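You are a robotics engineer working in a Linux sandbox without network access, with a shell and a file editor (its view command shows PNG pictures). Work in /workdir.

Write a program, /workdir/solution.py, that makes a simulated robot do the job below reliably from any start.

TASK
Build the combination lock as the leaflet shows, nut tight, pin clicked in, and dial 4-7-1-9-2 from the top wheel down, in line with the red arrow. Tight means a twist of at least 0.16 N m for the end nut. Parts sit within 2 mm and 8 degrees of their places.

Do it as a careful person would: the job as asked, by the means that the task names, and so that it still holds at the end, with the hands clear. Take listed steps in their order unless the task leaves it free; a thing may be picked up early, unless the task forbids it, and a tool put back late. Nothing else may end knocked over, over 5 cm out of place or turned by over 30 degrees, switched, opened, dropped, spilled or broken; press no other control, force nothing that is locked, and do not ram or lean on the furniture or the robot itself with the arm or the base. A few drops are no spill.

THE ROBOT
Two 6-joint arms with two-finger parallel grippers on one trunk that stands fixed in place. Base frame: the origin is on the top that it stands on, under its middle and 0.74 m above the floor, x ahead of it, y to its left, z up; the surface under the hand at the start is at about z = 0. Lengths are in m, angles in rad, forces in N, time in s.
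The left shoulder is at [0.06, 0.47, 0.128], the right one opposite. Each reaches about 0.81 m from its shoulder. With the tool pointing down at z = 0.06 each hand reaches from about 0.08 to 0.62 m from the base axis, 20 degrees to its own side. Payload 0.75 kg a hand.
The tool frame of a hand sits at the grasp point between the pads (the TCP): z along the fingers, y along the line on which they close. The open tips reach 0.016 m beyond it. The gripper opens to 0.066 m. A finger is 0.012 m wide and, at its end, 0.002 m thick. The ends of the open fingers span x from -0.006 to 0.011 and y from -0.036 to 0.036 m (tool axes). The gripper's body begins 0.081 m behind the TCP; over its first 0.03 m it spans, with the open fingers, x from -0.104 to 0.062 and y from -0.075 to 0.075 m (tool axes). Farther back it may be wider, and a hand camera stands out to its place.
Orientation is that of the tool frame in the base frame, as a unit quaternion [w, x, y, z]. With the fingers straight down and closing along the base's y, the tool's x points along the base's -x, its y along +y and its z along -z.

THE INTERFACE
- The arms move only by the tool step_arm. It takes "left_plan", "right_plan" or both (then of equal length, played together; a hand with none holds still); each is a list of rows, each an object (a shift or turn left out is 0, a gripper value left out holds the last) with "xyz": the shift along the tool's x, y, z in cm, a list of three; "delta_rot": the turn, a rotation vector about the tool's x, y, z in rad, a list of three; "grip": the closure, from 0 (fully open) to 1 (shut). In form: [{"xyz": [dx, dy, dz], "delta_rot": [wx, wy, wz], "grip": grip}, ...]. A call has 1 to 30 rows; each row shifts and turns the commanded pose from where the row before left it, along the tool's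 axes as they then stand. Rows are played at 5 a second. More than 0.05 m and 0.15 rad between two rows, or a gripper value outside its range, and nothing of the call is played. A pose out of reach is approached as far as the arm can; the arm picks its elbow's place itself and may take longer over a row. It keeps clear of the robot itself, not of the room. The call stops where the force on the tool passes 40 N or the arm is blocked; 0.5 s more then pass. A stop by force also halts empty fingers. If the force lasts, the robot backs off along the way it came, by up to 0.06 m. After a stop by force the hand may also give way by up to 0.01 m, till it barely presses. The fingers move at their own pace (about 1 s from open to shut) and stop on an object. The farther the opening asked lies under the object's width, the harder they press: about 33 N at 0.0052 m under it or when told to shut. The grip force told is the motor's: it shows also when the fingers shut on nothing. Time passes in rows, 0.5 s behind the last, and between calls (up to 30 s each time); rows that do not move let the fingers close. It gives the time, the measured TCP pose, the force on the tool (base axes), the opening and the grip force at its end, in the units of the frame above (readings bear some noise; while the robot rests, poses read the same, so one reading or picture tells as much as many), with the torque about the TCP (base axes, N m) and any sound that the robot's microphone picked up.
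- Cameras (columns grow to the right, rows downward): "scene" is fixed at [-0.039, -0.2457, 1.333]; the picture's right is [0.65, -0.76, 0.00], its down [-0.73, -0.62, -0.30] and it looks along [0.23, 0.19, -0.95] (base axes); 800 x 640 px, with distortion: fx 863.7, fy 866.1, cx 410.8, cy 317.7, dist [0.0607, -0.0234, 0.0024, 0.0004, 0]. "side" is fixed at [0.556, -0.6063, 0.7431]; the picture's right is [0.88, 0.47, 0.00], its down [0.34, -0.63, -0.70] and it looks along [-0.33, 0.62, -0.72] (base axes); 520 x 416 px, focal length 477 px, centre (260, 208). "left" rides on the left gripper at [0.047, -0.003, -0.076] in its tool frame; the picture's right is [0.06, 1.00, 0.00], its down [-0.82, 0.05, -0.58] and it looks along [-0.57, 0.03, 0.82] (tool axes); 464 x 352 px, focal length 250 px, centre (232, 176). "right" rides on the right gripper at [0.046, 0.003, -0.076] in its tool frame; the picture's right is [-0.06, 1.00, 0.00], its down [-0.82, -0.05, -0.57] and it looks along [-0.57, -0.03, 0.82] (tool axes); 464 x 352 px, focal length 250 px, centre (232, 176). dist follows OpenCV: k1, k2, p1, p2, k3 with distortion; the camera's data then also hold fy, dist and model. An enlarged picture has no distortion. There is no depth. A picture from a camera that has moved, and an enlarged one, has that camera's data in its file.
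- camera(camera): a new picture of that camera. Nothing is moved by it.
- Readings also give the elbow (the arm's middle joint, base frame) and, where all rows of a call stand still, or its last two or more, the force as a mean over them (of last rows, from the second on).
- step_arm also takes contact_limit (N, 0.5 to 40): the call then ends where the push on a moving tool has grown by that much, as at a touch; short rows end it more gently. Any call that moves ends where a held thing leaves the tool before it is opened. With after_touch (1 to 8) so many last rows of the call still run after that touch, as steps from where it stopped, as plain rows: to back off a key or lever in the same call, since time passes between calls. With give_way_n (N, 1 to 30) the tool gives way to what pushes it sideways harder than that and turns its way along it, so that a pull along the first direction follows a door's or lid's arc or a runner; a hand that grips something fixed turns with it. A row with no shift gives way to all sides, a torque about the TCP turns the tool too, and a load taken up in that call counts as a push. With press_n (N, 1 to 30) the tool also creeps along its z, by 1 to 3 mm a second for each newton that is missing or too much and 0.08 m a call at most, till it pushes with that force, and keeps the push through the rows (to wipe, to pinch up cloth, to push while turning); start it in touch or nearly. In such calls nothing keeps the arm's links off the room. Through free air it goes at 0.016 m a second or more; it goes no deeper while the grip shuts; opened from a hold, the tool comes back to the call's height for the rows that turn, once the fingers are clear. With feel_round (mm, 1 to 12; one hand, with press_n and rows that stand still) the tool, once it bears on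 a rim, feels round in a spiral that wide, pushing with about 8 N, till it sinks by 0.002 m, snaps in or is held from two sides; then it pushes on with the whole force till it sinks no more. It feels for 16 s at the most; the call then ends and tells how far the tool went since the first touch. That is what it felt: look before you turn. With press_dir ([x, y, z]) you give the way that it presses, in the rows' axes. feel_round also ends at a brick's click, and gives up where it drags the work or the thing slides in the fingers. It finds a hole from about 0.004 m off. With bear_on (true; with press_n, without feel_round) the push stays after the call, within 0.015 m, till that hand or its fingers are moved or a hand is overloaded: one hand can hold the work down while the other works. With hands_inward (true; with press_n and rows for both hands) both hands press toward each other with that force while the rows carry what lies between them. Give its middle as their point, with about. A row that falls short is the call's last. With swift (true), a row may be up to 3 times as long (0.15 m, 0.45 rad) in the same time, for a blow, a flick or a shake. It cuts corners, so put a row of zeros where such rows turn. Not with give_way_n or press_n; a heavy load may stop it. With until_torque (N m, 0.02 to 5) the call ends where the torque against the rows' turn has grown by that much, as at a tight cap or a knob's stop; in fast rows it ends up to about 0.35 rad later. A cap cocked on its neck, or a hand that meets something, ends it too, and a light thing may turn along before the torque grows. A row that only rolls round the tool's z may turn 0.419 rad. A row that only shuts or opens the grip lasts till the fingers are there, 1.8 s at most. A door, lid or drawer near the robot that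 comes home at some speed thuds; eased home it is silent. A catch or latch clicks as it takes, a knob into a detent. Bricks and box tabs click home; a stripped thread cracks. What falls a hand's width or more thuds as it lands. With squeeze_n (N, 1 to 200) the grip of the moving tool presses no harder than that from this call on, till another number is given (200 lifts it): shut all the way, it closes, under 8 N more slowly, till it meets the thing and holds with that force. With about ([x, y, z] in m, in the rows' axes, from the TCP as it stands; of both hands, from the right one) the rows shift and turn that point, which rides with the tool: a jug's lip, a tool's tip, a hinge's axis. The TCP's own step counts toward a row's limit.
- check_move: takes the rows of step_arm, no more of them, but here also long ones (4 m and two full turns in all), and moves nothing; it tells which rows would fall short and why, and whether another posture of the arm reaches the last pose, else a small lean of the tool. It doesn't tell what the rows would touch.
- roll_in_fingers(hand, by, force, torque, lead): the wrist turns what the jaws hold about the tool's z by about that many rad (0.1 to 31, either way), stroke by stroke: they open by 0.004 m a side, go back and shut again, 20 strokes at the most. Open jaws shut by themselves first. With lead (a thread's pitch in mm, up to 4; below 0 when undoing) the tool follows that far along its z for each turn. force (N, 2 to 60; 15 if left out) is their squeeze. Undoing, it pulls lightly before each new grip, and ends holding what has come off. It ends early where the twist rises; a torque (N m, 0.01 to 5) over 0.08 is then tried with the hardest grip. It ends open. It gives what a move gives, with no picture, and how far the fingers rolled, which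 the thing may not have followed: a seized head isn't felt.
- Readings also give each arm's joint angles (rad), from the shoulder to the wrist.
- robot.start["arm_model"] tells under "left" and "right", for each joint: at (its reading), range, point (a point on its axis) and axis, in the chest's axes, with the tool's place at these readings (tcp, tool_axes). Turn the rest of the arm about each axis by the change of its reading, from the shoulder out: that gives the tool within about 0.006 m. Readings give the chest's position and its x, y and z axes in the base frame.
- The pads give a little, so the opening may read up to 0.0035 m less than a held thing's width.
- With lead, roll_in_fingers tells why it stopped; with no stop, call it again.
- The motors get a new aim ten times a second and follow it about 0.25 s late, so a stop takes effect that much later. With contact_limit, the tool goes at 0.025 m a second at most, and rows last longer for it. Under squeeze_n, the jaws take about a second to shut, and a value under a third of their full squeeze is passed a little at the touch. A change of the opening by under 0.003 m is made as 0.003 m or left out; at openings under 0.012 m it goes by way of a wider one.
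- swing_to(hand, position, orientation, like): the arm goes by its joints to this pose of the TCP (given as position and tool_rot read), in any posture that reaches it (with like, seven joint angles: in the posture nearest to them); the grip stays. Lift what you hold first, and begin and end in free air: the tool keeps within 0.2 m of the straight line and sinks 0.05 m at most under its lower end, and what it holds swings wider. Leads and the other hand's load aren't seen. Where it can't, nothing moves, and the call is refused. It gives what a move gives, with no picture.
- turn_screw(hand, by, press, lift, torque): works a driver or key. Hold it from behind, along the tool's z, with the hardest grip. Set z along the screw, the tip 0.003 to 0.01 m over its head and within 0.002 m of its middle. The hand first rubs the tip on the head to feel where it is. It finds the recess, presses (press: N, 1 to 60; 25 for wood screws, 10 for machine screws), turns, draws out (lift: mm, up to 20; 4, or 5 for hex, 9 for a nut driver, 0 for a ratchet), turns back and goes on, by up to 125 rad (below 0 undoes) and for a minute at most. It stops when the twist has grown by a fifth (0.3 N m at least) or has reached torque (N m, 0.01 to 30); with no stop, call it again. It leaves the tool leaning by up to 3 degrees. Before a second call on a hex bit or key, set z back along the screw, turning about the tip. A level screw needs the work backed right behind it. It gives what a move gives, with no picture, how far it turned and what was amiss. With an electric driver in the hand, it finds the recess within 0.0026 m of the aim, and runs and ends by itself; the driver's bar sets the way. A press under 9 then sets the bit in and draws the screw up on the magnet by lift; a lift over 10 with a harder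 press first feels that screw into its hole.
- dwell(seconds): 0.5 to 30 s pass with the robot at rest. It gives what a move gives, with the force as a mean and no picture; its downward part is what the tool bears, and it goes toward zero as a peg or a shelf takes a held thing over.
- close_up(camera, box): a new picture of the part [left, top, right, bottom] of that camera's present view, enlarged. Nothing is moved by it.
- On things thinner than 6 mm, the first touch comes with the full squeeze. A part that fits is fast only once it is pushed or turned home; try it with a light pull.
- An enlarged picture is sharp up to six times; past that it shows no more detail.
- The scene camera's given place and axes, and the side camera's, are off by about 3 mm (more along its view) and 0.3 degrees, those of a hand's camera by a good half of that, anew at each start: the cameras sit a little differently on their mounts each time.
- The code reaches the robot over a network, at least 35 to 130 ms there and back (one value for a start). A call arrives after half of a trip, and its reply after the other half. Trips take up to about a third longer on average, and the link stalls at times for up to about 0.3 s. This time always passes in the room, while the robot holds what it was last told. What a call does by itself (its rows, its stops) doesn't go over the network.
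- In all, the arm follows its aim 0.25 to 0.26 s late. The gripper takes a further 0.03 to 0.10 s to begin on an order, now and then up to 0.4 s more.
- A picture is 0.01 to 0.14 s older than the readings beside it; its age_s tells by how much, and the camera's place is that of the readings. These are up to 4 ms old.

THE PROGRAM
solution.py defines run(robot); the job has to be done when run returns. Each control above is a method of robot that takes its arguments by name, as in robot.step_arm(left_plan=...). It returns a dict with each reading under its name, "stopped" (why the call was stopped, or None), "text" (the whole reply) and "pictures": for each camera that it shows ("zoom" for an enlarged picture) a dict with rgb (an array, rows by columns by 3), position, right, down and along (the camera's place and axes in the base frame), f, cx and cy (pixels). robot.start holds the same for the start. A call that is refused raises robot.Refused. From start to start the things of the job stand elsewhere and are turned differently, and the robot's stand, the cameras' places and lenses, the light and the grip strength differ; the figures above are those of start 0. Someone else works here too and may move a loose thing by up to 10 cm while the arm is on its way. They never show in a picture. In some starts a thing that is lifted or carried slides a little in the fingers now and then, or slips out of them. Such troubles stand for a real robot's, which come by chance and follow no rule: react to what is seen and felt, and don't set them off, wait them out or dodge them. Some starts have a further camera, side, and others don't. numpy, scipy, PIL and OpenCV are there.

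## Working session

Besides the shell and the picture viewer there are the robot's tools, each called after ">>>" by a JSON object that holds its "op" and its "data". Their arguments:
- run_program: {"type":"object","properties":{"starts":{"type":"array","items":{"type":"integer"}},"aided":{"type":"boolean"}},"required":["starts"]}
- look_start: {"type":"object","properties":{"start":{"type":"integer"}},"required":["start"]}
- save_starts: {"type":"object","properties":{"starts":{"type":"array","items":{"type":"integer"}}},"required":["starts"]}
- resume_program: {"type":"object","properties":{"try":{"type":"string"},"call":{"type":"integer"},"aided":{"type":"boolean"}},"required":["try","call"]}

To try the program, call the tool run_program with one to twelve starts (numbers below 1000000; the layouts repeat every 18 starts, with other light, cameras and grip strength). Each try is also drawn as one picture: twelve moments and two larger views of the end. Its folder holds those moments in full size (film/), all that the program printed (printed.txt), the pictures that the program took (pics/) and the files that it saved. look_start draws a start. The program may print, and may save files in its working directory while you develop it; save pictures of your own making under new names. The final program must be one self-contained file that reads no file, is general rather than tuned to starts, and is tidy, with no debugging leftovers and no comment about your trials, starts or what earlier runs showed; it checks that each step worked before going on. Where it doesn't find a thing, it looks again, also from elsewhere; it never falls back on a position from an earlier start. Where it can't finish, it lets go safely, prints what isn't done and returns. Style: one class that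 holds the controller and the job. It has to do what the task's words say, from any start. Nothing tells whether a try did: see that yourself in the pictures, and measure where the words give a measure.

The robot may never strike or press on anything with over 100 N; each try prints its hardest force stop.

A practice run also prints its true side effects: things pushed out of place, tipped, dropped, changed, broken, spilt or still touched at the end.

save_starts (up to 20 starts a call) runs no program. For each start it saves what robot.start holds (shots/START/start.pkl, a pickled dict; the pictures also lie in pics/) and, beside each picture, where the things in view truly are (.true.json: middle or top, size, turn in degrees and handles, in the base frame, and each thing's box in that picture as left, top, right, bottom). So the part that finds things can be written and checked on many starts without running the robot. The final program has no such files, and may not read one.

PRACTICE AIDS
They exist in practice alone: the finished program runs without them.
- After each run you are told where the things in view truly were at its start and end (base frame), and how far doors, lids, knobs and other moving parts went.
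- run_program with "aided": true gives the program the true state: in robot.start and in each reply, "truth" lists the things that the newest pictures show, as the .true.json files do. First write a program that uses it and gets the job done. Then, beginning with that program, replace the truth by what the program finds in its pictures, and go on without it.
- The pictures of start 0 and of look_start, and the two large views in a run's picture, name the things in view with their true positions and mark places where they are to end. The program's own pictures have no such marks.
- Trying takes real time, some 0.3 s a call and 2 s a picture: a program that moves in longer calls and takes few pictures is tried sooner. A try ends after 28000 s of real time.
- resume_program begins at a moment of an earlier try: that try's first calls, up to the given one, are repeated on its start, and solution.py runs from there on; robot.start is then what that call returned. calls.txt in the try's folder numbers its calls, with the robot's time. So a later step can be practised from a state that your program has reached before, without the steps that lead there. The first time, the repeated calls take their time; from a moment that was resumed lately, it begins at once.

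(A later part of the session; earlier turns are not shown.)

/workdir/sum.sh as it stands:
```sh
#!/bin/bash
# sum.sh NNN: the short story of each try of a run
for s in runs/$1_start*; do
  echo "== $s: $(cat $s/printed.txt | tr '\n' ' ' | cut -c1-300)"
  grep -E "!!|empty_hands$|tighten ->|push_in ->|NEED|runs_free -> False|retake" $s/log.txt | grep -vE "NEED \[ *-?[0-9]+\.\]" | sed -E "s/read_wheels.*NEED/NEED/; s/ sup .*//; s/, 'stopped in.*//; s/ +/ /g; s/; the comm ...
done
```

>>> {"op": "run_program", "data": {"starts": [124,125,126,127,128,129,130,131,132,133,134,149]}}

```text
start 124: the program ran to its end; ended at 846 s after 1027 calls; force stops 0; side effects: none; picture: runs/030_start124/film.png
truly, at the start (base frame, m): wheel hub middle [0.262, 0.233, 0.006], turned -128.0 degrees; number wheel middle [0.176, -0.371, 0.004], turned -63.0 degrees; wheel hub middle [0.398, 0.083, 0.006], turned 39.0 degrees; number wheel middle [0.174, -0.113, 0.004], turned -154.0 degrees; wheel hub middle [0.135, -0.017, 0.006], turned 35.0 degrees; number wheel middle [0.182, -0.222, 0.004], turned 52.0 degrees; wheel hub middle [0.335, 0.31, 0.006], turned -122.0 degrees; number wheel middle [0.299, -0.197, 0.004], turned 55.0 degrees; wheel hub middle [0.374, -0.174, 0.006], turned 39.0 degrees; number wheel middle [0.317, 0.026, 0.004], turned 59.0 degrees; thrust collar middle [0.208, -0.032, 0.004], turned -21.0 degrees; end nut middle [0.328, 0.184, 0.005], turned -63.0 degrees; locking pin middle [0.314, -0.31, 0.044], turned -107.0 degrees; combination lock body middle [0.318, -0.08, 0.063], turned -90.0 degrees; pin stand middle [0.314, -0.31, 0.017], turned -107.0 degrees; combination lock leaflet middle [0.571, -0.084, 0.133], turned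 -90.0 degrees
truly, at the end (base frame, m): wheel hub middle [0.319, -0.08, 0.069], turned -93.0 degrees; number wheel middle [0.32, -0.079, 0.059], turned -53.0 degrees; wheel hub middle [0.319, -0.08, 0.08], turned 87.0 degrees; number wheel middle [0.319, -0.08, 0.07], turned -125.0 degrees; wheel hub middle [0.319, -0.08, 0.058], turned 85.0 degrees; number wheel middle [0.319, -0.08, 0.081], turned 19.0 degrees; wheel hub middle [0.319, -0.08, 0.091], turned -90.0 degrees; number wheel middle [0.319, -0.08, 0.048], turned -162.0 degrees; wheel hub middle [0.319, -0.08, 0.047], turned 85.0 degrees; number wheel middle [0.32, -0.08, 0.092], turned 123.0 degrees; thrust collar middle [0.32, -0.08, 0.101], turned -46.0 degrees; end nut middle [0.319, -0.08, 0.11], turned -99.0 degrees; locking pin middle [0.319, -0.08, 0.105], turned -87.0 degrees; pin stand middle [0.312, -0.31, 0.017], turned -107.0 degrees

start 125: the program ran to its end; ended at 916 s after 855 calls; force stops 0; side effects: none; picture: runs/030_start125/film.png
truly, at the start (base frame, m): wheel hub middle [0.147, 0.347, 0.006], turned 48.0 degrees; number wheel middle [0.138, 0.008, 0.004], turned -137.0 degrees; wheel hub middle [0.334, 0.216, 0.006], turned 115.0 degrees; number wheel middle [0.281, -0.251, 0.004], turned 141.0 degrees; wheel hub middle [0.157, 0.214, 0.006], turned -128.0 degrees; number wheel middle [0.412, -0.022, 0.004], turned -42.0 degrees; wheel hub middle [0.212, 0.155, 0.006], turned 8.0 degrees; number wheel middle [0.394, -0.091, 0.004], turned 150.0 degrees; wheel hub middle [0.21, 0.338, 0.006], turned -168.0 degrees; number wheel middle [0.237, 0.091, 0.004], turned 164.0 degrees; thrust collar middle [0.348, 0.35, 0.004], turned -123.0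 degrees; end nut middle [0.417, 0.205, 0.005], turned -108.0 degrees; locking pin middle [0.307, -0.077, 0.044], turned -114.0 degrees; pin stand middle [0.307, -0.077, 0.017], turned -114.0 degrees; combination lock body middle [0.318, 0.12, 0.063], turned -90.0 degrees; combination lock leaflet middle [0.572, 0.052, 0.133], turned -91.0 degrees
truly, at the end (base frame, m): number wheel middle [0.32, 0.12, 0.048], turned -159.0 degrees; wheel hub middle [0.32, 0.12, 0.069], turned 87.0 degrees; number wheel middle [0.32, 0.12, 0.081], turned 21.0 degrees; number wheel middle [0.32, 0.12, 0.07], turned -128.0 degrees; wheel hub middle [0.32, 0.12, 0.08], turned 87.0 degrees; number wheel middle [0.319, 0.121, 0.092], turned 126.0 degrees; number wheel middle [0.32, 0.12, 0.059], turned -52.0 degrees; thrust collar middle [0.319, 0.12, 0.101], turned -140.0 degrees; end nut middle [0.32, 0.12, 0.11], turned -97.0 degrees; locking pin middle [0.32, 0.12, 0.105], turned -95.0 degrees

start 126: the program ran to its end; ended at 875 s after 889 calls; force stops 0; side effects: none; picture: runs/030_start126/film.png
truly, at the start (base frame, m): wheel hub middle [0.322, 0.243, 0.006], turned -57.0 degrees; number wheel middle [0.407, 0.086, 0.004], turned -135.0 degrees; wheel hub middle [0.395, 0.234, 0.006], turned 40.0 degrees; number wheel middle [0.293, 0.079, 0.004], turned -29.0 degrees; wheel hub middle [0.278, 0.351, 0.006], turned 167.0 degrees; number wheel middle [0.358, -0.168, 0.004], turned 96.0 degrees; wheel hub middle [0.509, -0.063, 0.006], turned 76.0 degrees; number wheel middle [0.259, -0.339, 0.004], turned -116.0 degrees; wheel hub middle [0.294, -0.036, 0.006], turned -96.0 degrees; number wheel middle [0.286, -0.255, 0.004], turned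 -62.0 degrees; thrust collar middle [0.479, 0.088, 0.004], turned 59.0 degrees; end nut middle [0.323, 0.162, 0.005], turned 141.0 degrees; locking pin middle [0.403, -0.274, 0.044], turned -86.0 degrees; combination lock body middle [0.368, -0.03, 0.063], turned -90.0 degrees; pin stand middle [0.403, -0.274, 0.017], turned -86.0 degrees; combination lock leaflet middle [0.649, -0.01, 0.133], turned -89.0 degrees
truly, at the end (base frame, m): wheel hub middle [0.37, -0.03, 0.069], turned -94.0 degrees; number wheel middle [0.37, -0.03, 0.092], turned 123.0 degrees; wheel hub middle [0.37, -0.03, 0.091], turned 93.0 degrees; number wheel middle [0.37, -0.03, 0.081], turned 20.0 degrees; wheel hub middle [0.37, -0.03, 0.08], turned 86.0 degrees; number wheel middle [0.37, -0.03, 0.059], turned -52.0 degrees; wheel hub middle [0.37, -0.03, 0.058], turned 86.0 degrees; number wheel middle [0.37, -0.03, 0.07], turned -125.0 degrees; wheel hub middle [0.37, -0.03, 0.047], turned -94.0 degrees; number wheel middle [0.37, -0.03, 0.048], turned -160.0 degrees; thrust collar middle [0.37, -0.03, 0.101], turned 45.0 degrees; end nut middle [0.37, -0.03, 0.11], turned 36.0 degrees; locking pin middle [0.37, -0.03, 0.106], turned -78.0 degrees; pin stand middle [0.403, -0.274, 0.017], turned -87.0 degrees

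start 127: the program ran to its end; ended at 972 s after 900 calls; force stops 0; side effects: none; picture: runs/030_start127/film.png
truly, at the start (base frame, m): wheel hub middle [0.194, 0.034, 0.006], turned -9.0 degrees; number wheel middle [0.146, 0.095, 0.004], turned 43.0 degrees; wheel hub middle [0.503, 0.388, 0.006], turned 142.0 degrees; number wheel middle [0.237, 0.119, 0.004], turned 125.0 degrees; wheel hub middle [0.44, 0.122, 0.006], turned 160.0 degrees; number wheel middle [0.436, 0.026, 0.004], turned -63.0 degrees; wheel hub middle [0.356, 0.018, 0.006], turned -70.0 degrees; number wheel middle [0.249, -0.162, 0.004], turned 12.0 degrees; wheel hub middle [0.278, 0.506, 0.006], turned 160.0 degrees; number wheel middle [0.256, -0.037, 0.004], turned -51.0 degrees; thrust collar middle [0.235, 0.179, 0.004], turned 7.0 degrees; end nut middle [0.239, 0.372, 0.005], turned 124.0 degrees; locking pin middle [0.36, -0.088, 0.044], turned -79.0 degrees; pin stand middle [0.36, -0.088, 0.017], turned -79.0 degrees; combination lock body middle [0.317, 0.12, 0.063], turned -90.0 degrees; combination lock leaflet middle [0.587, 0.068, 0.133], turned -93.0 degrees
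truly, at the end (base frame, m): wheel hub middle [0.319, 0.12, 0.091], turned 92.0 degrees; number wheel middle [0.32, 0.121, 0.059], turned -51.0 degrees; wheel hub middle [0.319, 0.12, 0.058], turned 86.0 degrees; number wheel middle [0.319, 0.12, 0.07], turned -127.0 degrees; wheel hub middle [0.319, 0.12, 0.08], turned 89.0 degrees; number wheel middle [0.319, 0.12, 0.081], turned 22.0 degrees; wheel hub middle [0.319, 0.12, 0.069], turned -91.0 degrees; number wheel middle [0.319, 0.12, 0.092], turned 127.0 degrees; wheel hub middle [0.319, 0.12, 0.047], turned 90.0 degrees; number wheel middle [0.319, 0.121, 0.048], turned -156.0 degrees; thrust collar middle [0.319, 0.12, 0.101], turned 50.0 degrees; end nut middle [0.319, 0.12, 0.11], turned 117.0 degrees; locking pin middle [0.319, 0.12, 0.105], turned -63.0 degrees

start 128: the program ran to its end; ended at 816 s after 812 calls; force stops 0; side effects: none; picture: runs/030_start128/film.png
truly, at the start (base frame, m): wheel hub middle [0.34, 0.255, 0.006], turned 135.0 degrees; number wheel middle [0.076, -0.019, 0.004], turned 88.0 degrees; wheel hub middle [0.217, 0.322, 0.006], turned -115.0 degrees; number wheel middle [0.234, -0.134, 0.004], turned 169.0 degrees; wheel hub middle [0.106, 0.062, 0.006], turned -58.0 degrees; number wheel middle [0.289, -0.313, 0.004], turned 42.0 degrees; wheel hub middle [0.249, 0.164, 0.006], turned 172.0 degrees; number wheel middle [0.147, -0.253, 0.004], turned -117.0 degrees; wheel hub middle [0.335, 0.175, 0.006], turned -23.0 degrees; number wheel middle [0.328, 0.013, 0.004], turned 14.0 degrees; thrust collar middle [-0.02, 0.283, 0.004], turned -121.0 degrees; end nut middle [0.017, 0.145, 0.005], turned -21.0 degrees; locking pin middle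 [0.229, -0.235, 0.044], turned -96.0 degrees; combination lock leaflet middle [0.488, 0.038, 0.133], turned -89.0 degrees; pin stand middle [0.229, -0.235, 0.017], turned -96.0 degrees; combination lock body middle [0.218, 0.02, 0.063], turned -90.0 degrees
truly, at the end (base frame, m): wheel hub middle [0.22, 0.02, 0.058], turned 92.0 degrees; number wheel middle [0.219, 0.02, 0.092], turned 126.0 degrees; wheel hub middle [0.22, 0.02, 0.069], turned -88.0 degrees; number wheel middle [0.22, 0.02, 0.048], turned -160.0 degrees; wheel hub middle [0.22, 0.02, 0.047], turned -88.0 degrees; number wheel middle [0.22, 0.02, 0.059], turned -53.0 degrees; wheel hub middle [0.22, 0.02, 0.091], turned 92.0 degrees; number wheel middle [0.22, 0.02, 0.081], turned 21.0 degrees; wheel hub middle [0.22, 0.02, 0.08], turned -88.0 degrees; number wheel middle [0.22, 0.02, 0.07], turned -122.0 degrees; thrust collar middle [0.219, 0.02, 0.101], turned -74.0 degrees; end nut middle [0.22, 0.02, 0.11], turned 5.0 degrees; locking pin middle [0.22, 0.02, 0.105], turned -92.0 degrees; pin stand middle [0.228, -0.237, 0.017], turned -97.0 degrees

start 129: the program ran to its end; ended at 907 s after 859 calls; force stops 0; side effects: none; picture: runs/030_start129/film.png
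truly, at the start (base frame, m): wheel hub middle [0.399, 0.168, 0.006], turned 69.0 degrees; number wheel middle [0.273, -0.544, 0.004], turned -40.0 degrees; wheel hub middle [0.379, 0.018, 0.006], turned -96.0 degrees; number wheel middle [0.403, -0.456, 0.004], turned -36.0 degrees; wheel hub middle [0.253, -0.013, 0.006], turned -84.0 degrees; number wheel middle [0.331, -0.468, 0.004], turned -56.0 degrees; wheel hub middle [0.406, 0.073, 0.006], turned -74.0 degrees; number wheel middle [0.417, -0.042, 0.004], turned 140.0 degrees; wheel hub middle [0.515, 0.129, 0.006], turned -107.0 degrees; number wheel middle [0.415, -0.219, 0.004], turned 36.0 degrees; thrust collar middle [0.246, -0.139, 0.004], turned 8.0 degrees; end nut middle [0.342, 0.086, 0.005], turned -44.0 degrees; locking pin middle [0.381, -0.346, 0.044], turned -77.0 degrees; pin stand middle [0.381, -0.346, 0.017], turned -77.0 degrees; combination lock body middle [0.318, -0.13, 0.063], turned -90.0 degrees; combination lock leaflet middle [0.574, -0.145, 0.133], turned -88.0 degrees
truly, at the end (base frame, m): wheel hub middle [0.32, -0.13, 0.069], turned 86.0 degrees; number wheel middle [0.32, -0.13, 0.07], turned -127.0 degrees; wheel hub middle [0.32, -0.13, 0.058], turned -94.0 degrees; number wheel middle [0.32, -0.13, 0.059], turned -52.0 degrees; wheel hub middle [0.32, -0.13, 0.047], turned -94.0 degrees; number wheel middle [0.32, -0.129, 0.048], turned -159.0 degrees; wheel hub middle [0.32, -0.13, 0.08], turned -94.0 degrees; number wheel middle [0.32, -0.13, 0.092], turned 126.0 degrees; wheel hub middle [0.32, -0.13, 0.091], turned -94.0 degrees; number wheel middle [0.32, -0.13, 0.081], turned 17.0 degrees; thrust collar middle [0.32, -0.13, 0.101], turned -98.0 degrees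; end nut middle [0.32, -0.13, 0.11], turned -93.0 degrees; locking pin middle [0.32, -0.13, 0.105], turned -65.0 degrees; pin stand middle [0.379, -0.346, 0.017], turned -77.0 degrees

start 130: the program ran to its end; ended at 789 s after 761 calls; force stops 0; side effects: none; picture: runs/030_start130/film.png
truly, at the start (base frame, m): wheel hub middle [0.403, 0.111, 0.006], turned -137.0 degrees; number wheel middle [0.152, -0.312, 0.004], turned -2.0 degrees; wheel hub middle [0.175, 0.171, 0.006], turned -12.0 degrees; number wheel middle [0.16, -0.076, 0.004], turned -41.0 degrees; wheel hub middle [0.163, -0.01, 0.006], turned 149.0 degrees; number wheel middle [0.311, -0.312, 0.004], turned 5.0 degrees; wheel hub middle [0.232, 0.01, 0.006], turned -111.0 degrees; number wheel middle [0.341, -0.126, 0.004], turned 61.0 degrees; wheel hub middle [0.38, -0.033, 0.006], turned -100.0 degrees; number wheel middle [0.273, -0.447, 0.004], turned -103.0 degrees; thrust collar middle [0.333, 0.021, 0.004], turned -18.0 degrees; end nut middle [0.2, 0.101, 0.005], turned 166.0 degrees; locking pin middle [0.245, -0.182, 0.044], turned -95.0 degrees; combination lock body middle [0.268, -0.08, 0.063], turned -90.0 degrees; pin stand middle [0.245, -0.182, 0.017], turned -95.0 degrees; combination lock leaflet middle [0.553, -0.099, 0.133], turned -90.0 degrees
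truly, at the end (base frame, m): wheel hub middle [0.27, -0.08, 0.08], turned -90.0 degrees; number wheel middle [0.27, -0.08, 0.048], turned -160.0 degrees; wheel hub middle [0.269, -0.08, 0.091], turned -87.0 degrees; number wheel middle [0.27, -0.08, 0.081], turned 19.0 degrees; wheel hub middle [0.27, -0.08, 0.047], turned 90.0 degrees; number wheel middle [0.27, -0.08, 0.059], turned -55.0 degrees; wheel hub middle [0.27, -0.08, 0.058], turned -90.0 degrees; number wheel middle [0.269, -0.079, 0.092], turned 125.0 degrees; wheel hub middle [0.27, -0.08, 0.069], turned -90.0 degrees; number wheel middle [0.27, -0.08, 0.07], turned -125.0 degrees; thrust collar middle [0.269, -0.08, 0.101], turned -33.0 degrees; end nut middle [0.269, -0.08, 0.11], turned 132.0 degrees; locking pin middle [0.269, -0.08, 0.105], turned -105.0 degrees; pin stand middle [0.244, -0.183, 0.017], turned -96.0 degrees

start 131: the program ran to its end; ended at 853 s after 758 calls; force stops 0; side effects: none; picture: runs/030_start131/film.png
truly, at the start (base frame, m): wheel hub middle [0.074, 0.26, 0.006], turned 26.0 degrees; number wheel middle [0.178, -0.103, 0.004], turned 30.0 degrees; wheel hub middle [0.225, 0.351, 0.006], turned 28.0 degrees; number wheel middle [0.255, -0.251, 0.004], turned 156.0 degrees; wheel hub middle [-0.031, 0.319, 0.006], turned 15.0 degrees; number wheel middle [-0.068, -0.287, 0.004], turned -5.0 degrees; wheel hub middle [0.279, 0.339, 0.006], turned 92.0 degrees; number wheel middle [0.104, -0.143, 0.004], turned 168.0 degrees; wheel hub middle [0.079, 0.144, 0.006], turned 89.0 degrees; number wheel middle [0.208, 0.05, 0.004], turned 12.0 degrees; thrust collar middle [0.205, 0.123, 0.004], turned 120.0 degrees; end nut middle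 [-0.085, 0.07, 0.005], turned -99.0 degrees; locking pin middle [0.128, -0.239, 0.044], turned -123.0 degrees; combination lock leaflet middle [0.39, 0.051, 0.133], turned -89.0 degrees; combination lock body middle [0.118, 0.02, 0.063], turned -90.0 degrees; pin stand middle [0.128, -0.239, 0.017], turned -123.0 degrees
truly, at the end (base frame, m): wheel hub middle [0.12, 0.02, 0.058], turned 90.0 degrees; number wheel middle [0.12, 0.02, 0.059], turned -55.0 degrees; wheel hub middle [0.12, 0.02, 0.091], turned -92.0 degrees; number wheel middle [0.12, 0.02, 0.048], turned -160.0 degrees; wheel hub middle [0.12, 0.02, 0.047], turned 90.0 degrees; number wheel middle [0.12, 0.02, 0.092], turned 126.0 degrees; wheel hub middle [0.12, 0.02, 0.08], turned 88.0 degrees; number wheel middle [0.12, 0.02, 0.07], turned -124.0 degrees; wheel hub middle [0.12, 0.02, 0.069], turned 88.0 degrees; number wheel middle [0.12, 0.02, 0.081], turned 21.0 degrees; thrust collar middle [0.12, 0.02, 0.101], turned 126.0 degrees; end nut middle [0.12, 0.02, 0.11], turned 92.0 degrees; locking pin middle [0.12, 0.02, 0.105], turned -120.0 degrees; pin stand middle [0.129, -0.241, 0.017], turned -123.0 degrees

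start 132: the program ran to its end; ended at 1009 s after 943 calls; force stops 0; side effects: none; picture: runs/030_start132/film.png
truly, at the start (base frame, m): wheel hub middle [0.342, 0.343, 0.006], turned 60.0 degrees; number wheel middle [0.259, -0.097, 0.004], turned 92.0 degrees; wheel hub middle [0.452, 0.135, 0.006], turned -133.0 degrees; number wheel middle [0.168, -0.268, 0.004], turned 53.0 degrees; wheel hub middle [0.294, 0.221, 0.006], turned 22.0 degrees; number wheel middle [0.44, -0.121, 0.004], turned -126.0 degrees; wheel hub middle [0.383, 0.076, 0.006], turned -44.0 degrees; number wheel middle [0.217, -0.402, 0.004], turned 55.0 degrees; wheel hub middle [0.522, 0.241, 0.006], turned 116.0 degrees; number wheel middle [0.503, -0.163, 0.004], turned -125.0 degrees; thrust collar middle [0.47, -0.028, 0.004], turned -93.0 degrees; end nut middle [0.237, 0.111, 0.005], turned -47.0 degrees; locking pin middle [0.491, -0.257, 0.044], turned -62.0 degrees; combination lock body middle [0.368, -0.03, 0.063], turned -90.0 degrees; pin stand middle [0.491, -0.257, 0.017], turned -62.0 degrees; combination lock leaflet middle [0.646, -0.046, 0.133], turned -90.0 degrees
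truly, at the end (base frame, m): wheel hub middle [0.369, -0.03, 0.08], turned 86.0 degrees; number wheel middle [0.369, -0.03, 0.048], turned -161.0 degrees; wheel hub middle [0.369, -0.03, 0.069], turned -94.0 degrees; number wheel middle [0.37, -0.03, 0.059], turned -52.0 degrees; wheel hub middle [0.37, -0.03, 0.091], turned 90.0 degrees; number wheel middle [0.369, -0.03, 0.07], turned -126.0 degrees; wheel hub middle [0.369, -0.03, 0.058], turned -94.0 degrees; number wheel middle [0.369, -0.03, 0.081], turned 19.0 degrees; wheel hub middle [0.369, -0.03, 0.047], turned 86.0 degrees; number wheel middle [0.37, -0.03, 0.092], turned 124.0 degrees; thrust collar middle [0.37, -0.03, 0.101], turned -126.0 degrees; end nut middle [0.369, -0.03, 0.11], turned -145.0 degrees; locking pin middle [0.37, -0.03, 0.105], turned -54.0 degrees

start 133: the program ran to its end; ended at 858 s after 784 calls; force stops 0; side effects: none; picture: runs/030_start133/film.png
truly, at the start (base frame, m): wheel hub middle [0.167, 0.142, 0.006], turned 152.0 degrees; number wheel middle [0.284, -0.118, 0.004], turned 17.0 degrees; wheel hub middle [0.168, 0.262, 0.006], turned -115.0 degrees; number wheel middle [0.162, -0.187, 0.004], turned -85.0 degrees; wheel hub middle [0.162, 0.346, 0.006], turned 120.0 degrees; number wheel middle [0.167, -0.261, 0.004], turned -77.0 degrees; wheel hub middle [0.188, -0.001, 0.006], turned 108.0 degrees; number wheel middle [0.426, -0.196, 0.004], turned -84.0 degrees; wheel hub middle [0.371, 0.029, 0.006], turned -100.0 degrees; number wheel middle [0.26, -0.045, 0.004], turned -24.0 degrees; thrust collar middle [0.336, 0.165, 0.004], turned -123.0 degrees; end nut middle [0.31, 0.408, 0.005], turned 159.0 degrees; locking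 pin middle [0.372, -0.052, 0.044], turned -99.0 degrees; combination lock body middle [0.268, 0.07, 0.063], turned -90.0 degrees; pin stand middle [0.372, -0.052, 0.017], turned -99.0 degrees; combination lock leaflet middle [0.525, 0.085, 0.133], turned -92.0 degrees
truly, at the end (base frame, m): wheel hub middle [0.269, 0.07, 0.069], turned 89.0 degrees; number wheel middle [0.269, 0.07, 0.081], turned 20.0 degrees; wheel hub middle [0.269, 0.07, 0.08], turned -91.0 degrees; number wheel middle [0.27, 0.07, 0.059], turned -53.0 degrees; wheel hub middle [0.269, 0.07, 0.091], turned 89.0 degrees; number wheel middle [0.27, 0.07, 0.07], turned -124.0 degrees; wheel hub middle [0.269, 0.07, 0.058], turned 85.0 degrees; number wheel middle [0.27, 0.07, 0.092], turned 124.0 degrees; wheel hub middle [0.269, 0.07, 0.047], turned -94.0 degrees; number wheel middle [0.27, 0.07, 0.048], turned -160.0 degrees; thrust collar middle [0.27, 0.07, 0.101], turned -116.0 degrees; end nut middle [0.269, 0.07, 0.11], turned 107.0 degrees; locking pin middle [0.27, 0.07, 0.105], turned -88.0 degrees

start 134: the program ran to its end; ended at 905 s after 822 calls; force stops 0; side effects: none; picture: runs/030_start134/film.png
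truly, at the start (base frame, m): wheel hub middle [0.012, 0.128, 0.006], turned 13.0 degrees; number wheel middle [0.161, -0.093, 0.004], turned -138.0 degrees; wheel hub middle [0.175, -0.027, 0.006], turned -130.0 degrees; number wheel middle [0.226, -0.449, 0.004], turned -162.0 degrees; wheel hub middle [0.316, -0.017, 0.006], turned -64.0 degrees; number wheel middle [0.347, -0.155, 0.004], turned -145.0 degrees; wheel hub middle [0.097, 0.109, 0.006], turned -120.0 degrees; number wheel middle [0.229, -0.244, 0.004], turned -173.0 degrees; wheel hub middle [0.336, 0.068, 0.006], turned -167.0 degrees; number wheel middle [0.179, -0.177, 0.004], turned 29.0 degrees; thrust collar middle [0.41, -0.172, 0.004], turned -95.0 degrees; end nut middle [0.293, 0.191, 0.005], turned -178.0 degrees; locking pin middle [0.307, -0.299, 0.044], turned -58.0 degrees; pin stand middle [0.307, -0.299, 0.017], turned -58.0 degrees; combination lock body middle [0.268, -0.13, 0.063], turned -90.0 degrees; combination lock leaflet middle [0.547, -0.126, 0.133], turned -90.0 degrees
truly, at the end (base frame, m): wheel hub middle [0.27, -0.13, 0.08], turned -92.0 degrees; number wheel middle [0.269, -0.13, 0.07], turned -128.0 degrees; wheel hub middle [0.27, -0.13, 0.058], turned -95.0 degrees; number wheel middle [0.269, -0.13, 0.059], turned -53.0 degrees; wheel hub middle [0.27, -0.13, 0.047], turned -95.0 degrees; number wheel middle [0.27, -0.13, 0.092], turned 121.0 degrees; wheel hub middle [0.27, -0.13, 0.069], turned -92.0 degrees; number wheel middle [0.27, -0.13, 0.081], turned 20.0 degrees; wheel hub middle [0.27, -0.13, 0.091], turned 88.0 degrees; number wheel middle [0.269, -0.13, 0.048], turned -160.0 degrees; thrust collar middle [0.27, -0.13, 0.101], turned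 171.0 degrees; end nut middle [0.27, -0.13, 0.11], turned 18.0 degrees; locking pin middle [0.27, -0.13, 0.105], turned -48.0 degrees; pin stand middle [0.305, -0.301, 0.017], turned -58.0 degrees

start 149: the program ran to its end; ended at 868 s after 758 calls; force stops 0; side effects: none; picture: runs/030_start149/film.png
truly, at the start (base frame, m): wheel hub middle [0.074, 0.26, 0.006], turned 26.0 degrees; number wheel middle [0.178, -0.103, 0.004], turned 30.0 degrees; wheel hub middle [0.225, 0.351, 0.006], turned 28.0 degrees; number wheel middle [0.255, -0.251, 0.004], turned 156.0 degrees; wheel hub middle [-0.03, 0.319, 0.006], turned 15.0 degrees; number wheel middle [-0.068, -0.287, 0.004], turned -5.0 degrees; wheel hub middle [0.279, 0.339, 0.006], turned 92.0 degrees; number wheel middle [0.104, -0.143, 0.004], turned 168.0 degrees; wheel hub middle [0.079, 0.144, 0.006], turned 88.0 degrees; number wheel middle [0.208, 0.05, 0.004], turned 12.0 degrees; thrust collar middle [0.205, 0.123, 0.004], turned 120.0 degrees; end nut middle [-0.085, 0.07, 0.005], turned -99.0 degrees; locking pin middle [0.128, -0.239, 0.044], turned -123.0 degrees; combination lock leaflet middle [0.39, 0.051, 0.133], turned -89.0 degrees; combination lock body middle [0.118, 0.02, 0.063], turned -90.0 degrees; pin stand middle [0.128, -0.239, 0.017], turned -123.0 degrees
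truly, at the end (base frame, m): wheel hub middle [0.12, 0.02, 0.058], turned 90.0 degrees; number wheel middle [0.119, 0.02, 0.059], turned -56.0 degrees; wheel hub middle [0.12, 0.02, 0.091], turned -90.0 degrees; number wheel middle [0.119, 0.02, 0.048], turned -161.0 degrees; wheel hub middle [0.119, 0.02, 0.047], turned 89.0 degrees; number wheel middle [0.12, 0.02, 0.07], turned -123.0 degrees; wheel hub middle [0.12, 0.02, 0.08], turned 90.0 degrees; number wheel middle [0.12, 0.02, 0.081], turned 18.0 degrees; wheel hub middle [0.12, 0.02, 0.069], turned 90.0 degrees; number wheel middle [0.12, 0.02, 0.092], turned 124.0 degrees; thrust collar middle [0.12, 0.02, 0.101], turned 133.0 degrees; end nut middle [0.119, 0.02, 0.11], turned 87.0 degrees; locking pin middle [0.119, 0.02, 0.105], turned -121.0 degrees; pin stand middle [0.127, -0.24, 0.017], turned -123.0 degrees
```

```bash
cd /workdir && ./sum.sh 030 | cut -c1-700; rm -rf src_backup5; cp -r src src_backup5
```

```text
== runs/030_start124: 
 103.9 c221 !!  {'right hand out of reach, approached as far as the arm can': "row 1 (row 1: the arm would meet the robot's body; ; 105.5 c223 !!  {'right hand out of reach, approached as far as the arm can': "row 1 (row 1: the arm would meet the robot's body; ; 106.6 c224 empty_hands; 739.8 c925 tighten -> 0.2623 ; 782.5 c969 !!  {'heard': 'snap'}; 787.3 c974 push_in -> True   [ -7. -5. -6. -13. 8.]  [-0. -1. -0. 1. 1.]; 840.1 c1025 empty_hands;
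== runs/030_start125: 
 78.6 c083 empty_hands; 675.3 c636 tighten -> 0.2555 ; 717.4 c678 !!  {'heard': 'snap'}; 723.8 c684 push_in -> True   [ -5. -3. -7. -13. 6.]  [-3. -2. 5. -0. 18.]  [-3. -2. 3. -3. 18.]  [-4. -2. 2. -4. 3.]  [-3. -2. 1. -5. 2.]  [-3. -2. 3. -0. 7.]  [-3. -2. 3. -1. 1.]; 910.3 c853 empty_hands;
== runs/030_start126: 
 616.2 c655 empty_hands; 748.2 c768 tighten -> 0.2574 ; 793.1 c813 !!  {'heard': 'snap'}; 797.8 c818 push_in -> True   [ -5. -1. -3. -10. 7.]  [-1. -1. -0. -1. 8.]  [-1. -2. -1. -2. 3.]; 868.0 c887 empty_hands;
== runs/030_start127: 
 428.0 c417 empty_hands; 671.0 c631 tighten -> 0.2616 ; 714.8 c674 !!  {'heard': 'snap'}; 719.8 c679 push_in -> True   [ -8. -3. -5. -12. 8.]  [-3. -2. 4. -0. 17.]  [-4. -2. 2. -4. 17.]  [-2. -1. 1. -3. 19.]  [ -9. -9. -6. -11. 2.]  [-8. -1. 3. -2. 11.]  [-3. -1. 3. -2. 11.]  [-3. -0. 3. -3. -1.]; 966.5 c898 empty_hands;
== runs/030_start128: 
 446.1 c478 empty_hands; 659.3 c675 tighten -> 0.2553 ; 705.3 c719 !!  {'heard': 'snap'}; 710.7 c725 push_in -> True   [ -3. -0. -4. -12. 9.]  [-5. -3. -4. -3. 4.]  [-1. 1. -2. -2. 5.]  [-1. -0. -3. -3. -0.]; 810.0 c810 empty_hands;
== runs/030_start129: 
 174.5 c184 empty_hands; 769.5 c730 tighten -> 0.2545 ; 813.9 c774 !!  {'heard': 'snap'}; 818.7 c779 push_in -> True   [ -7. -2. -4. -12. 9.]  [-2. -2. -0. 1. 4.]  [-1. -2. 1. 2. -0.]; 901.7 c857 empty_hands;
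== runs/030_start130: 
 389.3 c394 empty_hands; 644.8 c622 tighten -> 0.2528 ; 680.0 c661 !!  {'heard': 'snap'}; 684.9 c666 push_in -> True   [ -7. -4. -5. -13. 7.]  [-2. 1. -2. -2. 14.]  [-3. -0. -3. -3. 5.]  [-3. 1. -2. -2. 3.]; 783.2 c759 empty_hands;
== runs/030_start131: 
 698.0 c622 tighten -> 0.2513 ; 748.7 c670 !!  {'heard': 'snap'}; 754.1 c675 push_in -> True   [ -6. -2. -5. -12. 8.]  [-1. 2. -2. -2. 4.]  [-2. 1. -3. -3. 1.]; 846.2 c756 empty_hands;
== runs/030_start132: 
 213.3 c204 !!  {'stopped': 'stopped in row 3 (left hand): the held thing left the tool; 802.7 c756 tighten -> 0.2559 ; 894.5 c843 !!  {'heard': 'snap'}; 898.2 c847 push_in -> True   [ -6. -3. -5. -10. 8.]  [-2. -2. -1. -5. 12.]  [-1. -1. 1. -1. 13.]  [-2. -2. 1. -1. -0.];1002.5 c941 empty_hands;
== runs/030_start133: 
 41.9 c045 empty_hands; 747.1 c679 tighten -> 0.2584 ; 796.9 c730 !!  {'heard': 'snap'}; 801.9 c735 push_in -> True   [ -7. -4. -6. -12. 7.]  [-2. -1. -1. -3. 2.]; 851.7 c782 empty_hands;
== runs/030_start134: 
 688.1 c630 tighten -> 0.2522 ; 732.3 c674 !!  {'heard': 'snap'}; 737.2 c679 push_in -> True   [ -6. -2. -3. -11. 7.]  [-3. -2. -5. -3. 8.]  [-2. -1. -0. -3. 8.]  [-3. -2. -1. -4. 1.]  [-4. -2. 1. -3. 3.]  [-2. -1. 2. -2. 4.]; 898.9 c820 empty_hands;
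== runs/030_start149: 
 707.6 c617 tighten -> 0.2605 ; 760.9 c666 !!  {'heard': 'snap'}; 766.3 c672 push_in -> True   [ -6. -1. -4. -13. 9.]  [-1. 3. -1. 1. 10.]  [-2. 2. -2. -0. 4.]; 861.5 c756 empty_hands;
```

```bash
cd /workdir && for s in 125 126 127 128 129 130 133; do echo == $s; grep -B7 -m1 "empty_hands$" runs/030_start$s/log.txt | grep -E "sight_part|pick|lower|sight_held|hover" | cut -c1-170; done; echo; awk '$1>55 && $1<108' runs/030_start124/log.txt | cut -c1-150 | uniq -c -f2 | tail -60
```

```text
== 125
  74.5 c080    hover left wheel True
  78.6 c082    hover -> cost 0.00 
  78.6 c083    sight_part -> False sup 0.02/126 d016 res [ 0.05 -0.04 -0.11  0.12  0.06  0.05] [134.2 10.7 0.0] yaw 0.0
== 126
 609.5 c652    pick right nut True
 609.5 c652     hover right nut True
 616.2 c654     hover -> cost 1.30 
 616.2 c655     sight_part -> False sup 0.00/125 d151 res [-0.09 -0.19  0.21 -0.12 -0.12 -0.12] [260.6 -21.1 0.0] yaw -16.8
 616.2 c655    pick -> False 
== 127
 426.1 c412     hover -> cost 0.20 
 426.1 c414     sight_part -> True sup 0.93/126 0.93/126 d093 res [-0.04  0.34  0.06 -0.28 -0.04 -0.18] [245.2 -159.9 0.0] yaw -80.9
 426.1 c414     hover right wheel False
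 428.0 c416     hover -> cost 0.20 
 428.0 c417     sight_part -> False sup 0.01/125 d094 res [-0.04  0.34  0.06 -0.28 -0.04 -0.18] [245.2 -159.9 0.0] yaw -80.9
 428.0 c417    pick -> False 
== 128
== 129
 168.6 c181    hover right wheel True
 174.5 c183    hover -> cost 0.00 
 174.5 c184    sight_part -> False sup 0.07/126 d042 res [ 0.04  0.07  0.   -0.01 -0.05  0.09] [274.2 -541.3 0.0] yaw 0.0
== 130
 384.6 c391    pick left hub True
 384.6 c391     hover left hub True
 389.3 c393     hover -> cost 0.87 
 389.3 c394     sight_part -> False sup 0.02/154 d094 res [ 0.1  -0.1   0.07 -0.14 -0.04 -0.05] [182.0 175.2 0.0] yaw 78.2
 389.3 c394    pick -> False 
== 133
  38.6 c042    pick left hub True
  38.6 c042     hover left hub True
  41.9 c044     hover -> cost 0.01 
  41.9 c045     sight_part -> False sup 0.01/178 d008 res [-0.18  0.28 -0.28 -0.06  0.4  -0.16] [174.1 263.1 0.0] yaw 154.5
  41.9 c045    pick -> False 

      1   71.0 c180     travel -> False z 141.3 miss [-145.9 -293.3  -89.6   -0.4   -0.2 -169. ] sag [-1 -5 -6  3  1  5] F [ 1.3  1.1 -4.1] gap 27.9
      1   71.0 c181         check_move: right hand would fall short: row 20, 21 (row 20: the arm would meet the robot's body; short by 0.006 m and 0.0 rad; no
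      1   71.0 c182         check_move: right hand would fall short: row 22, 23 (row 22: the arm would meet the robot's body; short by 0.006 m and 0.0 rad; no
      1   71.0 c183         check_move: right hand would fall short: row 23, 24 (row 23: the arm would meet the robot's body; short by 0.006 m and 0.0 rad; no
      1   71.0 c184         check_move: right hand would fall short: row 27, 28 (row 27: the arm would meet the robot's body; short by 0.006 m and 0.0 rad; no
      1   71.0 c185         check_move: right hand would fall short: row 22, 23 (row 22: the arm would meet the robot's body; short by 0.006 m and 0.0 rad; no
      1   71.0 c186         check_move: right hand would fall short: row 23, 24 (row 23: the arm would meet the robot's body; short by 0.005 m and 0.0 rad; no
      1   71.0 c186     travel -> False z 141.3 miss [-145.5 -289.8  -87.2   21.    -4.    60.3] sag [-1 -5 -6  3  1  5] F [ 1.3  1.1 -4.1] gap 27.9
      1   71.0 c187         check_move: right hand would fall short: row 16 (row 16: the arm would meet the robot's body; short by 0.043 m and 0.0 rad; no cle
      1   71.0 c188         check_move: right hand would fall short: row 20 (row 20: the arm would meet the robot's body; short by 0.046 m and 0.0 rad; no cle
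      1   71.0 c189         check_move: right hand would fall short: row 25 (row 25: the arm would meet the robot's body; short by 0.045 m and 0.0 rad; no cle
      1   71.0 c190         check_move: right hand would fall short: row 27 (row 27: the arm would meet the robot's body; short by 0.046 m and 0.0 rad; no cle
      1   71.0 c191         check_move: right hand would fall short: row 16 (row 16: the arm would meet the robot's body; short by 0.048 m and 0.0 rad; no cle
      1   71.0 c192         check_move: right hand would fall short: row 25 (row 25: the arm would meet the robot's body; short by 0.045 m and 0.0 rad; no cle
      1   71.0 c192     travel -> False z 141.3 miss [-143.2 -292.5  -87.2    3.5  -21.8  -78.1] sag [-1 -5 -6  3  1  5] F [ 1.3  1.1 -4.1] gap 27.9
      1   71.0 c193         check_move: right hand would fall short: row 23 (row 23: the arm would meet the robot's body; short by 0.015 m and 0.0 rad; no cle
      1   71.0 c194         check_move: right hand would fall short: row 26 (row 26: the arm would meet the robot's body; short by 0.013 m and 0.0 rad; no cle
      1   71.0 c195         check_move: right hand would fall short: row 28 (row 28: the arm would meet the robot's body; short by 0.015 m and 0.0 rad; no cle
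      1   71.0 c196         check_move: right hand would fall short: row 17 (row 17: the arm would meet the robot's body; short by 0.015 m and 0.0 rad; no cle
      2   71.0 c197         check_move: right hand would fall short: row 26 (row 26: the arm would meet the robot's body; short by 0.013 m and 0.0 rad; no cle
      1   71.0 c198     travel -> False z 141.3 miss [-146.1 -290.2  -87.2   22.1   -0.3   80.1] sag [-1 -5 -6  3  1  5] F [ 1.3  1.1 -4.1] gap 27.9
      1   71.0 c199         check_move: right hand would fall short: row 23 (row 23: the arm would meet the robot's body; short by 0.029 m and 0.0 rad; no cle
      1   71.0 c200         check_move: right hand would fall short: row 15 (row 15: the arm would meet the robot's body; short by 0.029 m and 0.0 rad; no cle
      1   71.0 c201         check_move: right hand would fall short: row 16 (row 16: the arm would meet the robot's body; short by 0.032 m and 0.0 rad; no cle
      1   71.0 c202         check_move: right hand would fall short: row 18 (row 18: the arm would meet the robot's body; short by 0.032 m and 0.0 rad; no cle
      1   71.0 c203         check_move: right hand would fall short: row 15 (row 15: the arm would meet the robot's body; short by 0.029 m and 0.0 rad; no cle
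      1   71.0 c204         check_move: right hand would fall short: row 16 (row 16: the arm would meet the robot's body; short by 0.031 m and 0.0 rad; no cle
      1   71.0 c204     travel -> False z 141.3 miss [-143.7 -293.   -87.2   -0.4  -23.1  -97.9] sag [-1 -5 -6  3  1  5] F [ 1.3  1.1 -4.1] gap 27.9
      1   71.0 c205         check_move: right hand would fall short: row 25 (row 25: the arm would meet the robot's body; short by 0.004 m and 0.0 rad; no cle
      1   71.0 c206         check_move: right hand would fall short: row 28 (row 28: the arm would meet the robot's body; short by 0.004 m and 0.0 rad; no cle
      1   71.0 c207         check_move: right hand would fall short: row 16 (row 16: the arm would meet the robot's body; short by 0.006 m and 0.0 rad; no cle
      1   71.0 c208         check_move: right hand would fall short: row 18 (row 18: the arm would meet the robot's body; short by 0.004 m and 0.0 rad; no cle
      1   71.0 c209         check_move: right hand would fall short: row 28 (row 28: the arm would meet the robot's body; short by 0.004 m and 0.0 rad; no cle
      1   71.0 c210         check_move: right hand would fall short: row 15 (row 15: the arm would meet the robot's body; short by 0.004 m and 0.0 rad; no cle
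      1   71.0 c210     travel -> False z 141.3 miss [-146.5 -290.7  -87.2   22.9    3.7   99.8] sag [-1 -5 -6  3  1  5] F [ 1.3  1.1 -4.1] gap 27.9
      1   90.0 c212     travel -> True z 55.2 miss [-2.1 -2.6 -2.  -0.7  0.7  0.1] sag [ 0  2 -2  6  3  1] F [ 0.7 -0.4  3. ] gap 54.0
      1   90.0 c212    hover -> cost 1.01 
      1   90.0 c214    sight_part -> True sup 0.92/127 0.92/127 d016 res [ 0.15 -0.76 -0.08 -0.27 -0.15 -0.19] [171.8 -374.3 0.0] yaw -152.9
      1   90.0 c214    best_grasp -> cost 1.30 right [171.8 -374.3 0.0] lean 0.35
      1   90.0 c214    pick right wheel True
      1   90.0 c214     hover right wheel True
      1   90.0 c215          check_move: right hand would fall short: row 25 (row 25: the arm would meet the robot's body; short by 0.013 m and 0.0 rad; anoth
      1  102.9 c218      travel -> True z 53.9 miss [ 0.1 -1.  -0.8 -0.6 -0.2 -0.3] sag [ 5  2 -1 -2  0 14] F [-0.4  1.8  2.4] gap 54.0
      1  102.9 c218     hover -> cost 1.30 
      1  102.9 c220     sight_part -> True sup 0.91/125 0.92/125 d017 res [-0.27  0.84  0.   -0.01  0.25  0.01] [172.0 -375.1 0.0] yaw -152.8
      1  103.9 c221         !! step_arm {'right hand out of reach, approached as far as the arm can': "row 1 (row 1: the arm would meet the robot's body; shor
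      1  103.9 c221     steer -> False z 52.6 miss [  0.1  -1.9 -18.5  -0.8  -0.3  -0. ] sag [0 0 0 0 0 0] F [ 1.1 -0.1  2.4] gap 46.0
      1  103.9 c221     settle right [175.4 -375.7 18.2] 0.0012
      1  104.7 c222      steer -> True z 51.8 miss [-0.3  0.4  0.8 -0.3 -0.1 -0.2] sag [1 0 0 0 1 3] F [ 0.4 -1.   1.5] gap 46.0
      1  104.7 c222     settle -> True 
      1  104.7 c222     lower right [175.4 -375.7 17.6] 0.0090 0.0110
      1  105.5 c223          !! step_arm {'right hand out of reach, approached as far as the arm can': "row 1 (row 1: the arm would meet the robot's body; sho
      1  105.5 c223      steer -> False z 50.0 miss [ 0.7  0.6 -7.2 -0.  -0.6 -0.2] sag [0 0 0 0 0 0] F [ 0.5 -0.4  4.4] gap 46.0
      1  105.5 c223     lower -> 0.0325 
      1  106.6 c224     steer -> True z 80.7 miss [ 2.3  1.2  2.3  0.6 -0.3  0.5] sag [ 1  1 -5  2  3 -5] F [ 1.1 -0.2 -4.7] gap 46.0
      1  106.6 c224    pick -> False 
      1  106.6 c224   empty_hands
      1  106.6 c224   survey
      1  106.6 c224    park left 0.4500
      1  106.6 c224    park right 0.4500
```

```bash
cd /workdir && for s in 026_start107 028_start119 028_start120 028_start121 030_start132; do echo == $s; grep -B4 -A16 "left the tool" runs/$s/log.txt | grep -E "left the tool|travel|steer|survey ->|sight_mounted ->|pass_rim|thread_on|enter|lower |pick " | sed -E "s/; the commanded.*//; s/sag.*F/F/" | cut -c1-150; grep "survey ->" runs/$s/log.txt | cut -c1-420 | tail -n +2; done
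```

```text
== 026_start107
 219.4 c272    thread_on left
 219.4 c272     enter left 7
 222.4 c274          !! step_arm {'stopped': 'stopped in row 7 (left hand): the held thing left the tool
 222.4 c274      travel -> False z 105.2 miss [ 49.2  50.7  36.9   0.9  -0.5 115.6] F [-1.7  3.6 -0.4] gap 0.0
 222.4 c274    thread_on -> False 
 230.4 c277     travel -> True z 153.7 miss [ 0.8  0.3  1.7  0.2 -0.2 -0.2] F [ 0.1 -1.3  4.1] gap 45.6
 233.8 c280     travel -> True z 156.3 miss [-0.2  1.1 -1.5  0.3  0.1  0.3] F [ 5.  -7.8  1.1] gap 45.6
 233.8 c281    sight_mounted -> None sup 0.00/101 0.00/101 0.00/103 0.00/109 0.00/112 0.00/116 0.00/123 0.00/123 d044 TRUE 
 239.1 c283     travel -> True z 242.3 miss [ 2.8  0.5  3.2  1.1  0.2 -0.3] F [4.8 2.  2.9] gap 45.6
 451.4 c504      steer -> True z 25.0 miss [-0.1 -0.2  0.   0.1  0.2  0.2] F [0.9 0.4 3.9] gap 45.9
 452.4 c505      steer -> True z 17.3 miss [-0.1 -0.4  0.2  0.2  0.2  0.1] F [ 1.4 -1.1  5.2] gap 45.9
 452.4 c505     lower -> -0.0002 
 455.6 c507         !! step_arm {'stopped': 'stopped in row 4 (right hand): the held thing left the tool
 455.6 c507     steer -> False z 57.3 miss [ 1.6  2.  -2.  -0.1  0.3  0.5] F [-0.8  1.4  0.2] gap 0.0
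 455.6 c507    pick -> False 
 461.0 c510     travel -> True z 243.2 miss [ 0.5 -3.7  2.3 -1.   0.4 -0.4] F [ 0.4  1.4 -3.9] gap 45.6
 461.0 c527   survey -> None lock [318.8 119.2 0.0] leaflet [476.9 53.0 0.0] pin[305.5 -78.0 6.0] collar[347.3 349.3 0.0] hub[209.0 337.0 0.0] wheel[2
 239.1 c300   survey -> None lock [318.8 119.2 0.0] leaflet [476.9 53.0 0.0] pin[305.5 -77.9 6.0] collar[347.3 349.3 0.0] hub[332.9 215.6 0.0] wheel[411.4 -23.0 0.0] wheel[279.8 -251.8 0.0] hub[208.9 337.0 0.0] hub[211.5 154.8 0.0] wheel[258.8 65.2 0.0] wheel[393.4 -91.8 0.0] nut[415.6 204.5 0.0]
 461.0 c527   survey -> None lock [318.8 119.2 0.0] leaflet [476.9 53.0 0.0] pin[305.5 -78.0 6.0] collar[347.3 349.3 0.0] hub[209.0 337.0 0.0] wheel[277.4 -252.8 0.0] wheel[393.4 -91.8 0.0] nut[415.6 204.5 0.0]
== 028_start119
 222.0 c205    thread_on right
 222.0 c205     enter right 7
 225.2 c207          !! step_arm {'stopped': 'stopped in row 9 (right hand): the held thing left the tool
 225.2 c207      travel -> False z 139.3 miss [-65.8   4.3   4.1   0.9  -0.5  33. ] F [-2.7 -3.7 -1.9] gap 0.0
 225.2 c207    thread_on -> False 
 229.3 c210     travel -> True z 149.6 miss [ 0.4  1.9  5.8  0.8  0.3 -0.1] F [3.2 5.5 1.8] gap 46.0
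 232.6 c213     travel -> True z 160.5 miss [-1.8 -0.7 -5.8 -0.6  0.3 -0. ] F [ 6.7 10.   0.9] gap 46.0
 232.6 c214    sight_mounted -> None sup 0.00/102 0.00/102 0.00/104 0.00/110 0.00/114 0.00/117 0.00/124 0.00/124 d046 TRUE 
 238.1 c216     travel -> True z 244.0 miss [ 1.1  0.2  1.5 -2.   0.7 -0. ] F [ 5.8 -1.8  3.2] gap 46.0
 353.0 c327    thread_on right
 353.0 c327     enter right 7
 355.2 c329          !! step_arm {'stopped': 'stopped in row 4 (right hand): the held thing left the tool
 355.2 c329      travel -> False z 100.5 miss [ 36.2 302.2  44.2   0.9   0.8 -69. ] F [2.4 0.8 0.4] gap 0.0
 355.2 c329    thread_on -> False 
 360.9 c332     travel -> True z 146.3 miss [-0.1 -0.5  9.1  1.3 -0.2  0.1] F [ -4.5 -11.2  -2.9] gap 45.6
 364.1 c335     travel -> True z 155.7 miss [-1.1  1.9 -0.8 -0.   0.1  0. ] F [ 6.3 10.1  1.2] gap 45.6
 364.1 c336    sight_mounted -> None sup 0.00/102 0.00/102 0.00/104 0.00/106 0.00/110 0.00/117 0.00/119 0.00/123 d071 TRUE 
 369.7 c338     travel -> True z 246.4 miss [ 1.8 -3.  -0.9 -0.4  1.3  0.1] F [ 5.  -1.2  4. ] gap 45.6
 238.1 c233   survey -> None lock [321.7 14.3 0.0] leaflet [496.9 11.1 0.0] pin[318.5 -150.7 6.0] collar[379.0 341.0 0.0] hub[348.6 122.9 0.0] wheel[260.7 -330.4 0.0] wheel[306.5 -71.4 0.0] hub[425.3 113.9 0.0] wheel[393.7 -23.2 0.0] hub[231.3 130.4 0.0] wheel[210.1 -120.6 0.0] nut[315.6 206.2 0.0]
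 369.7 c355   survey -> None lock [321.7 14.3 0.0] leaflet [496.9 11.1 0.0] pin[318.5 -150.6 6.0] collar[379.0 341.0 0.0] wheel[257.3 -333.2 0.0] hub[425.3 113.9 0.0] wheel[393.7 -23.2 0.0] wheel[306.6 -71.4 0.0] hub[231.3 130.4 0.0] nut[315.6 206.2 0.0]
== 028_start120
 389.9 c404      steer -> True z 95.6 miss [ 0.  -0.5 -1.4 -0.1  0.   0.2] F [-1.2 -2.1  8.6] gap 20.3
 389.9 c404     lower -> 0.0014 
 392.8 c406         !! step_arm {'stopped': 'stopped in row 3 (right hand): the held thing left the tool
 392.8 c406     steer -> False z 117.2 miss [ 0.4  0.6 25.1 -0.3  0.1  0.1] F [1.2 3.  1. ] gap 27.0
 394.1 c407     steer -> True z 140.8 miss [ 2.6  2.1  1.6 -0.1 -0.4  0.1] F [-0.8  1.6 -4.9] gap 27.0
 394.1 c407    thread_on -> True 
 394.1 c408    sight_mounted -> 75.7168 sup 0.24/109 0.16/109 0.19/110 0.23/116 0.12/133 0.13/133 0.07/130 0.05/141 d097 TRUE 
 399.4 c410     travel -> True z 48.9 miss [ 0.1 -3.3  2.8 -1.  -0.9 -0.5] F [0.9 1.5 3.1] gap 54.1
== 028_start121
 285.4 c301      steer -> True z 82.6 miss [-0.6 -0.3 -0.5 -0.2  0.2  0.6] F [-0.7  1.5  4.3] gap 20.9
 285.4 c301     lower -> 0.0005 
 288.1 c303         !! step_arm {'stopped': 'stopped in row 3 (right hand): the held thing left the tool
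 288.1 c303     steer -> False z 100.4 miss [ 0.3  0.9 42.9  0.5 -0.2  0.2] F [2.3 3.6 1.3] gap 27.7
 289.5 c304     steer -> True z 140.2 miss [ 1.1  1.2  3.1  0.8 -0.6  0.2] F [-0.9 -0.1 -4.1] gap 27.7
 289.5 c304    thread_on -> True 
 289.5 c305    sight_mounted -> 64.9910 sup 0.27/95 0.20/113 0.16/116 0.18/118 0.15/133 0.10/141 0.11/141 0.09/142 d062 TRUE 
 293.4 c307     travel -> True z 50.4 miss [ 0.7 -2.   1.3  0.1  0.  -0.5] F [-1.3 -2.8  2. ] gap 54.0
 104.2 c114   survey -> None lock [319.4 -86.8 0.0] leaflet [499.2 -4.9 0.0] pin[433.8 -155.1 6.0] collar[441.5 -48.1 0.0] hub[351.8 264.8 0.0] wheel[417.6 -311.8 0.0] hub[262.6 -68.2 0.0] wheel[307.1 -183.8 0.0] hub[97.4 199.1 0.0] wheel[255.2 0.7 0.0] hub[113.2 1.2 0.0] wheel[205.8 -228.6 0.0] wheel[196.2 -85.1 0.0] nut[333.5 20.4 0.0]
== 030_start132
 210.4 c202      steer -> True z 73.1 miss [ 0.8 -0.1 -0.4  0.   0.   0.3] F [ 0.  -1.1  5.8] gap 20.8
 210.4 c202     lower -> 0.0012 
 213.3 c204         !! step_arm {'stopped': 'stopped in row 3 (left hand): the held thing left the tool
 213.3 c204     steer -> False z 93.0 miss [ 0.7 -0.4 49.6 -0.2 -0.2  0.1] F [ 1.3 -0.3  0.1] gap 26.3
 214.9 c205     steer -> True z 138.8 miss [-0.5 -1.9  3.8 -0.4 -0.2 -0.5] F [ 2.4 -4.2 -3.2] gap 26.3
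 214.9 c205    thread_on -> True 
 214.9 c206    sight_mounted -> 53.8369 sup 0.20/92 0.20/112 0.11/112 0.15/111 0.16/126 0.18/136 0.25/132 0.27/139 d046 TRUE 
 221.5 c208     travel -> True z 243.6 miss [ 1.7 -0.1  1.8  1.5  0.9  0.1] F [ 4.7 -0.1  3. ] gap 26.3
 226.1 c210     travel -> True z 54.4 miss [-4.3 -1.3 -1.7  0.5  1.1 -0.3] F [2.4 1.6 3.2] gap 53.7
```

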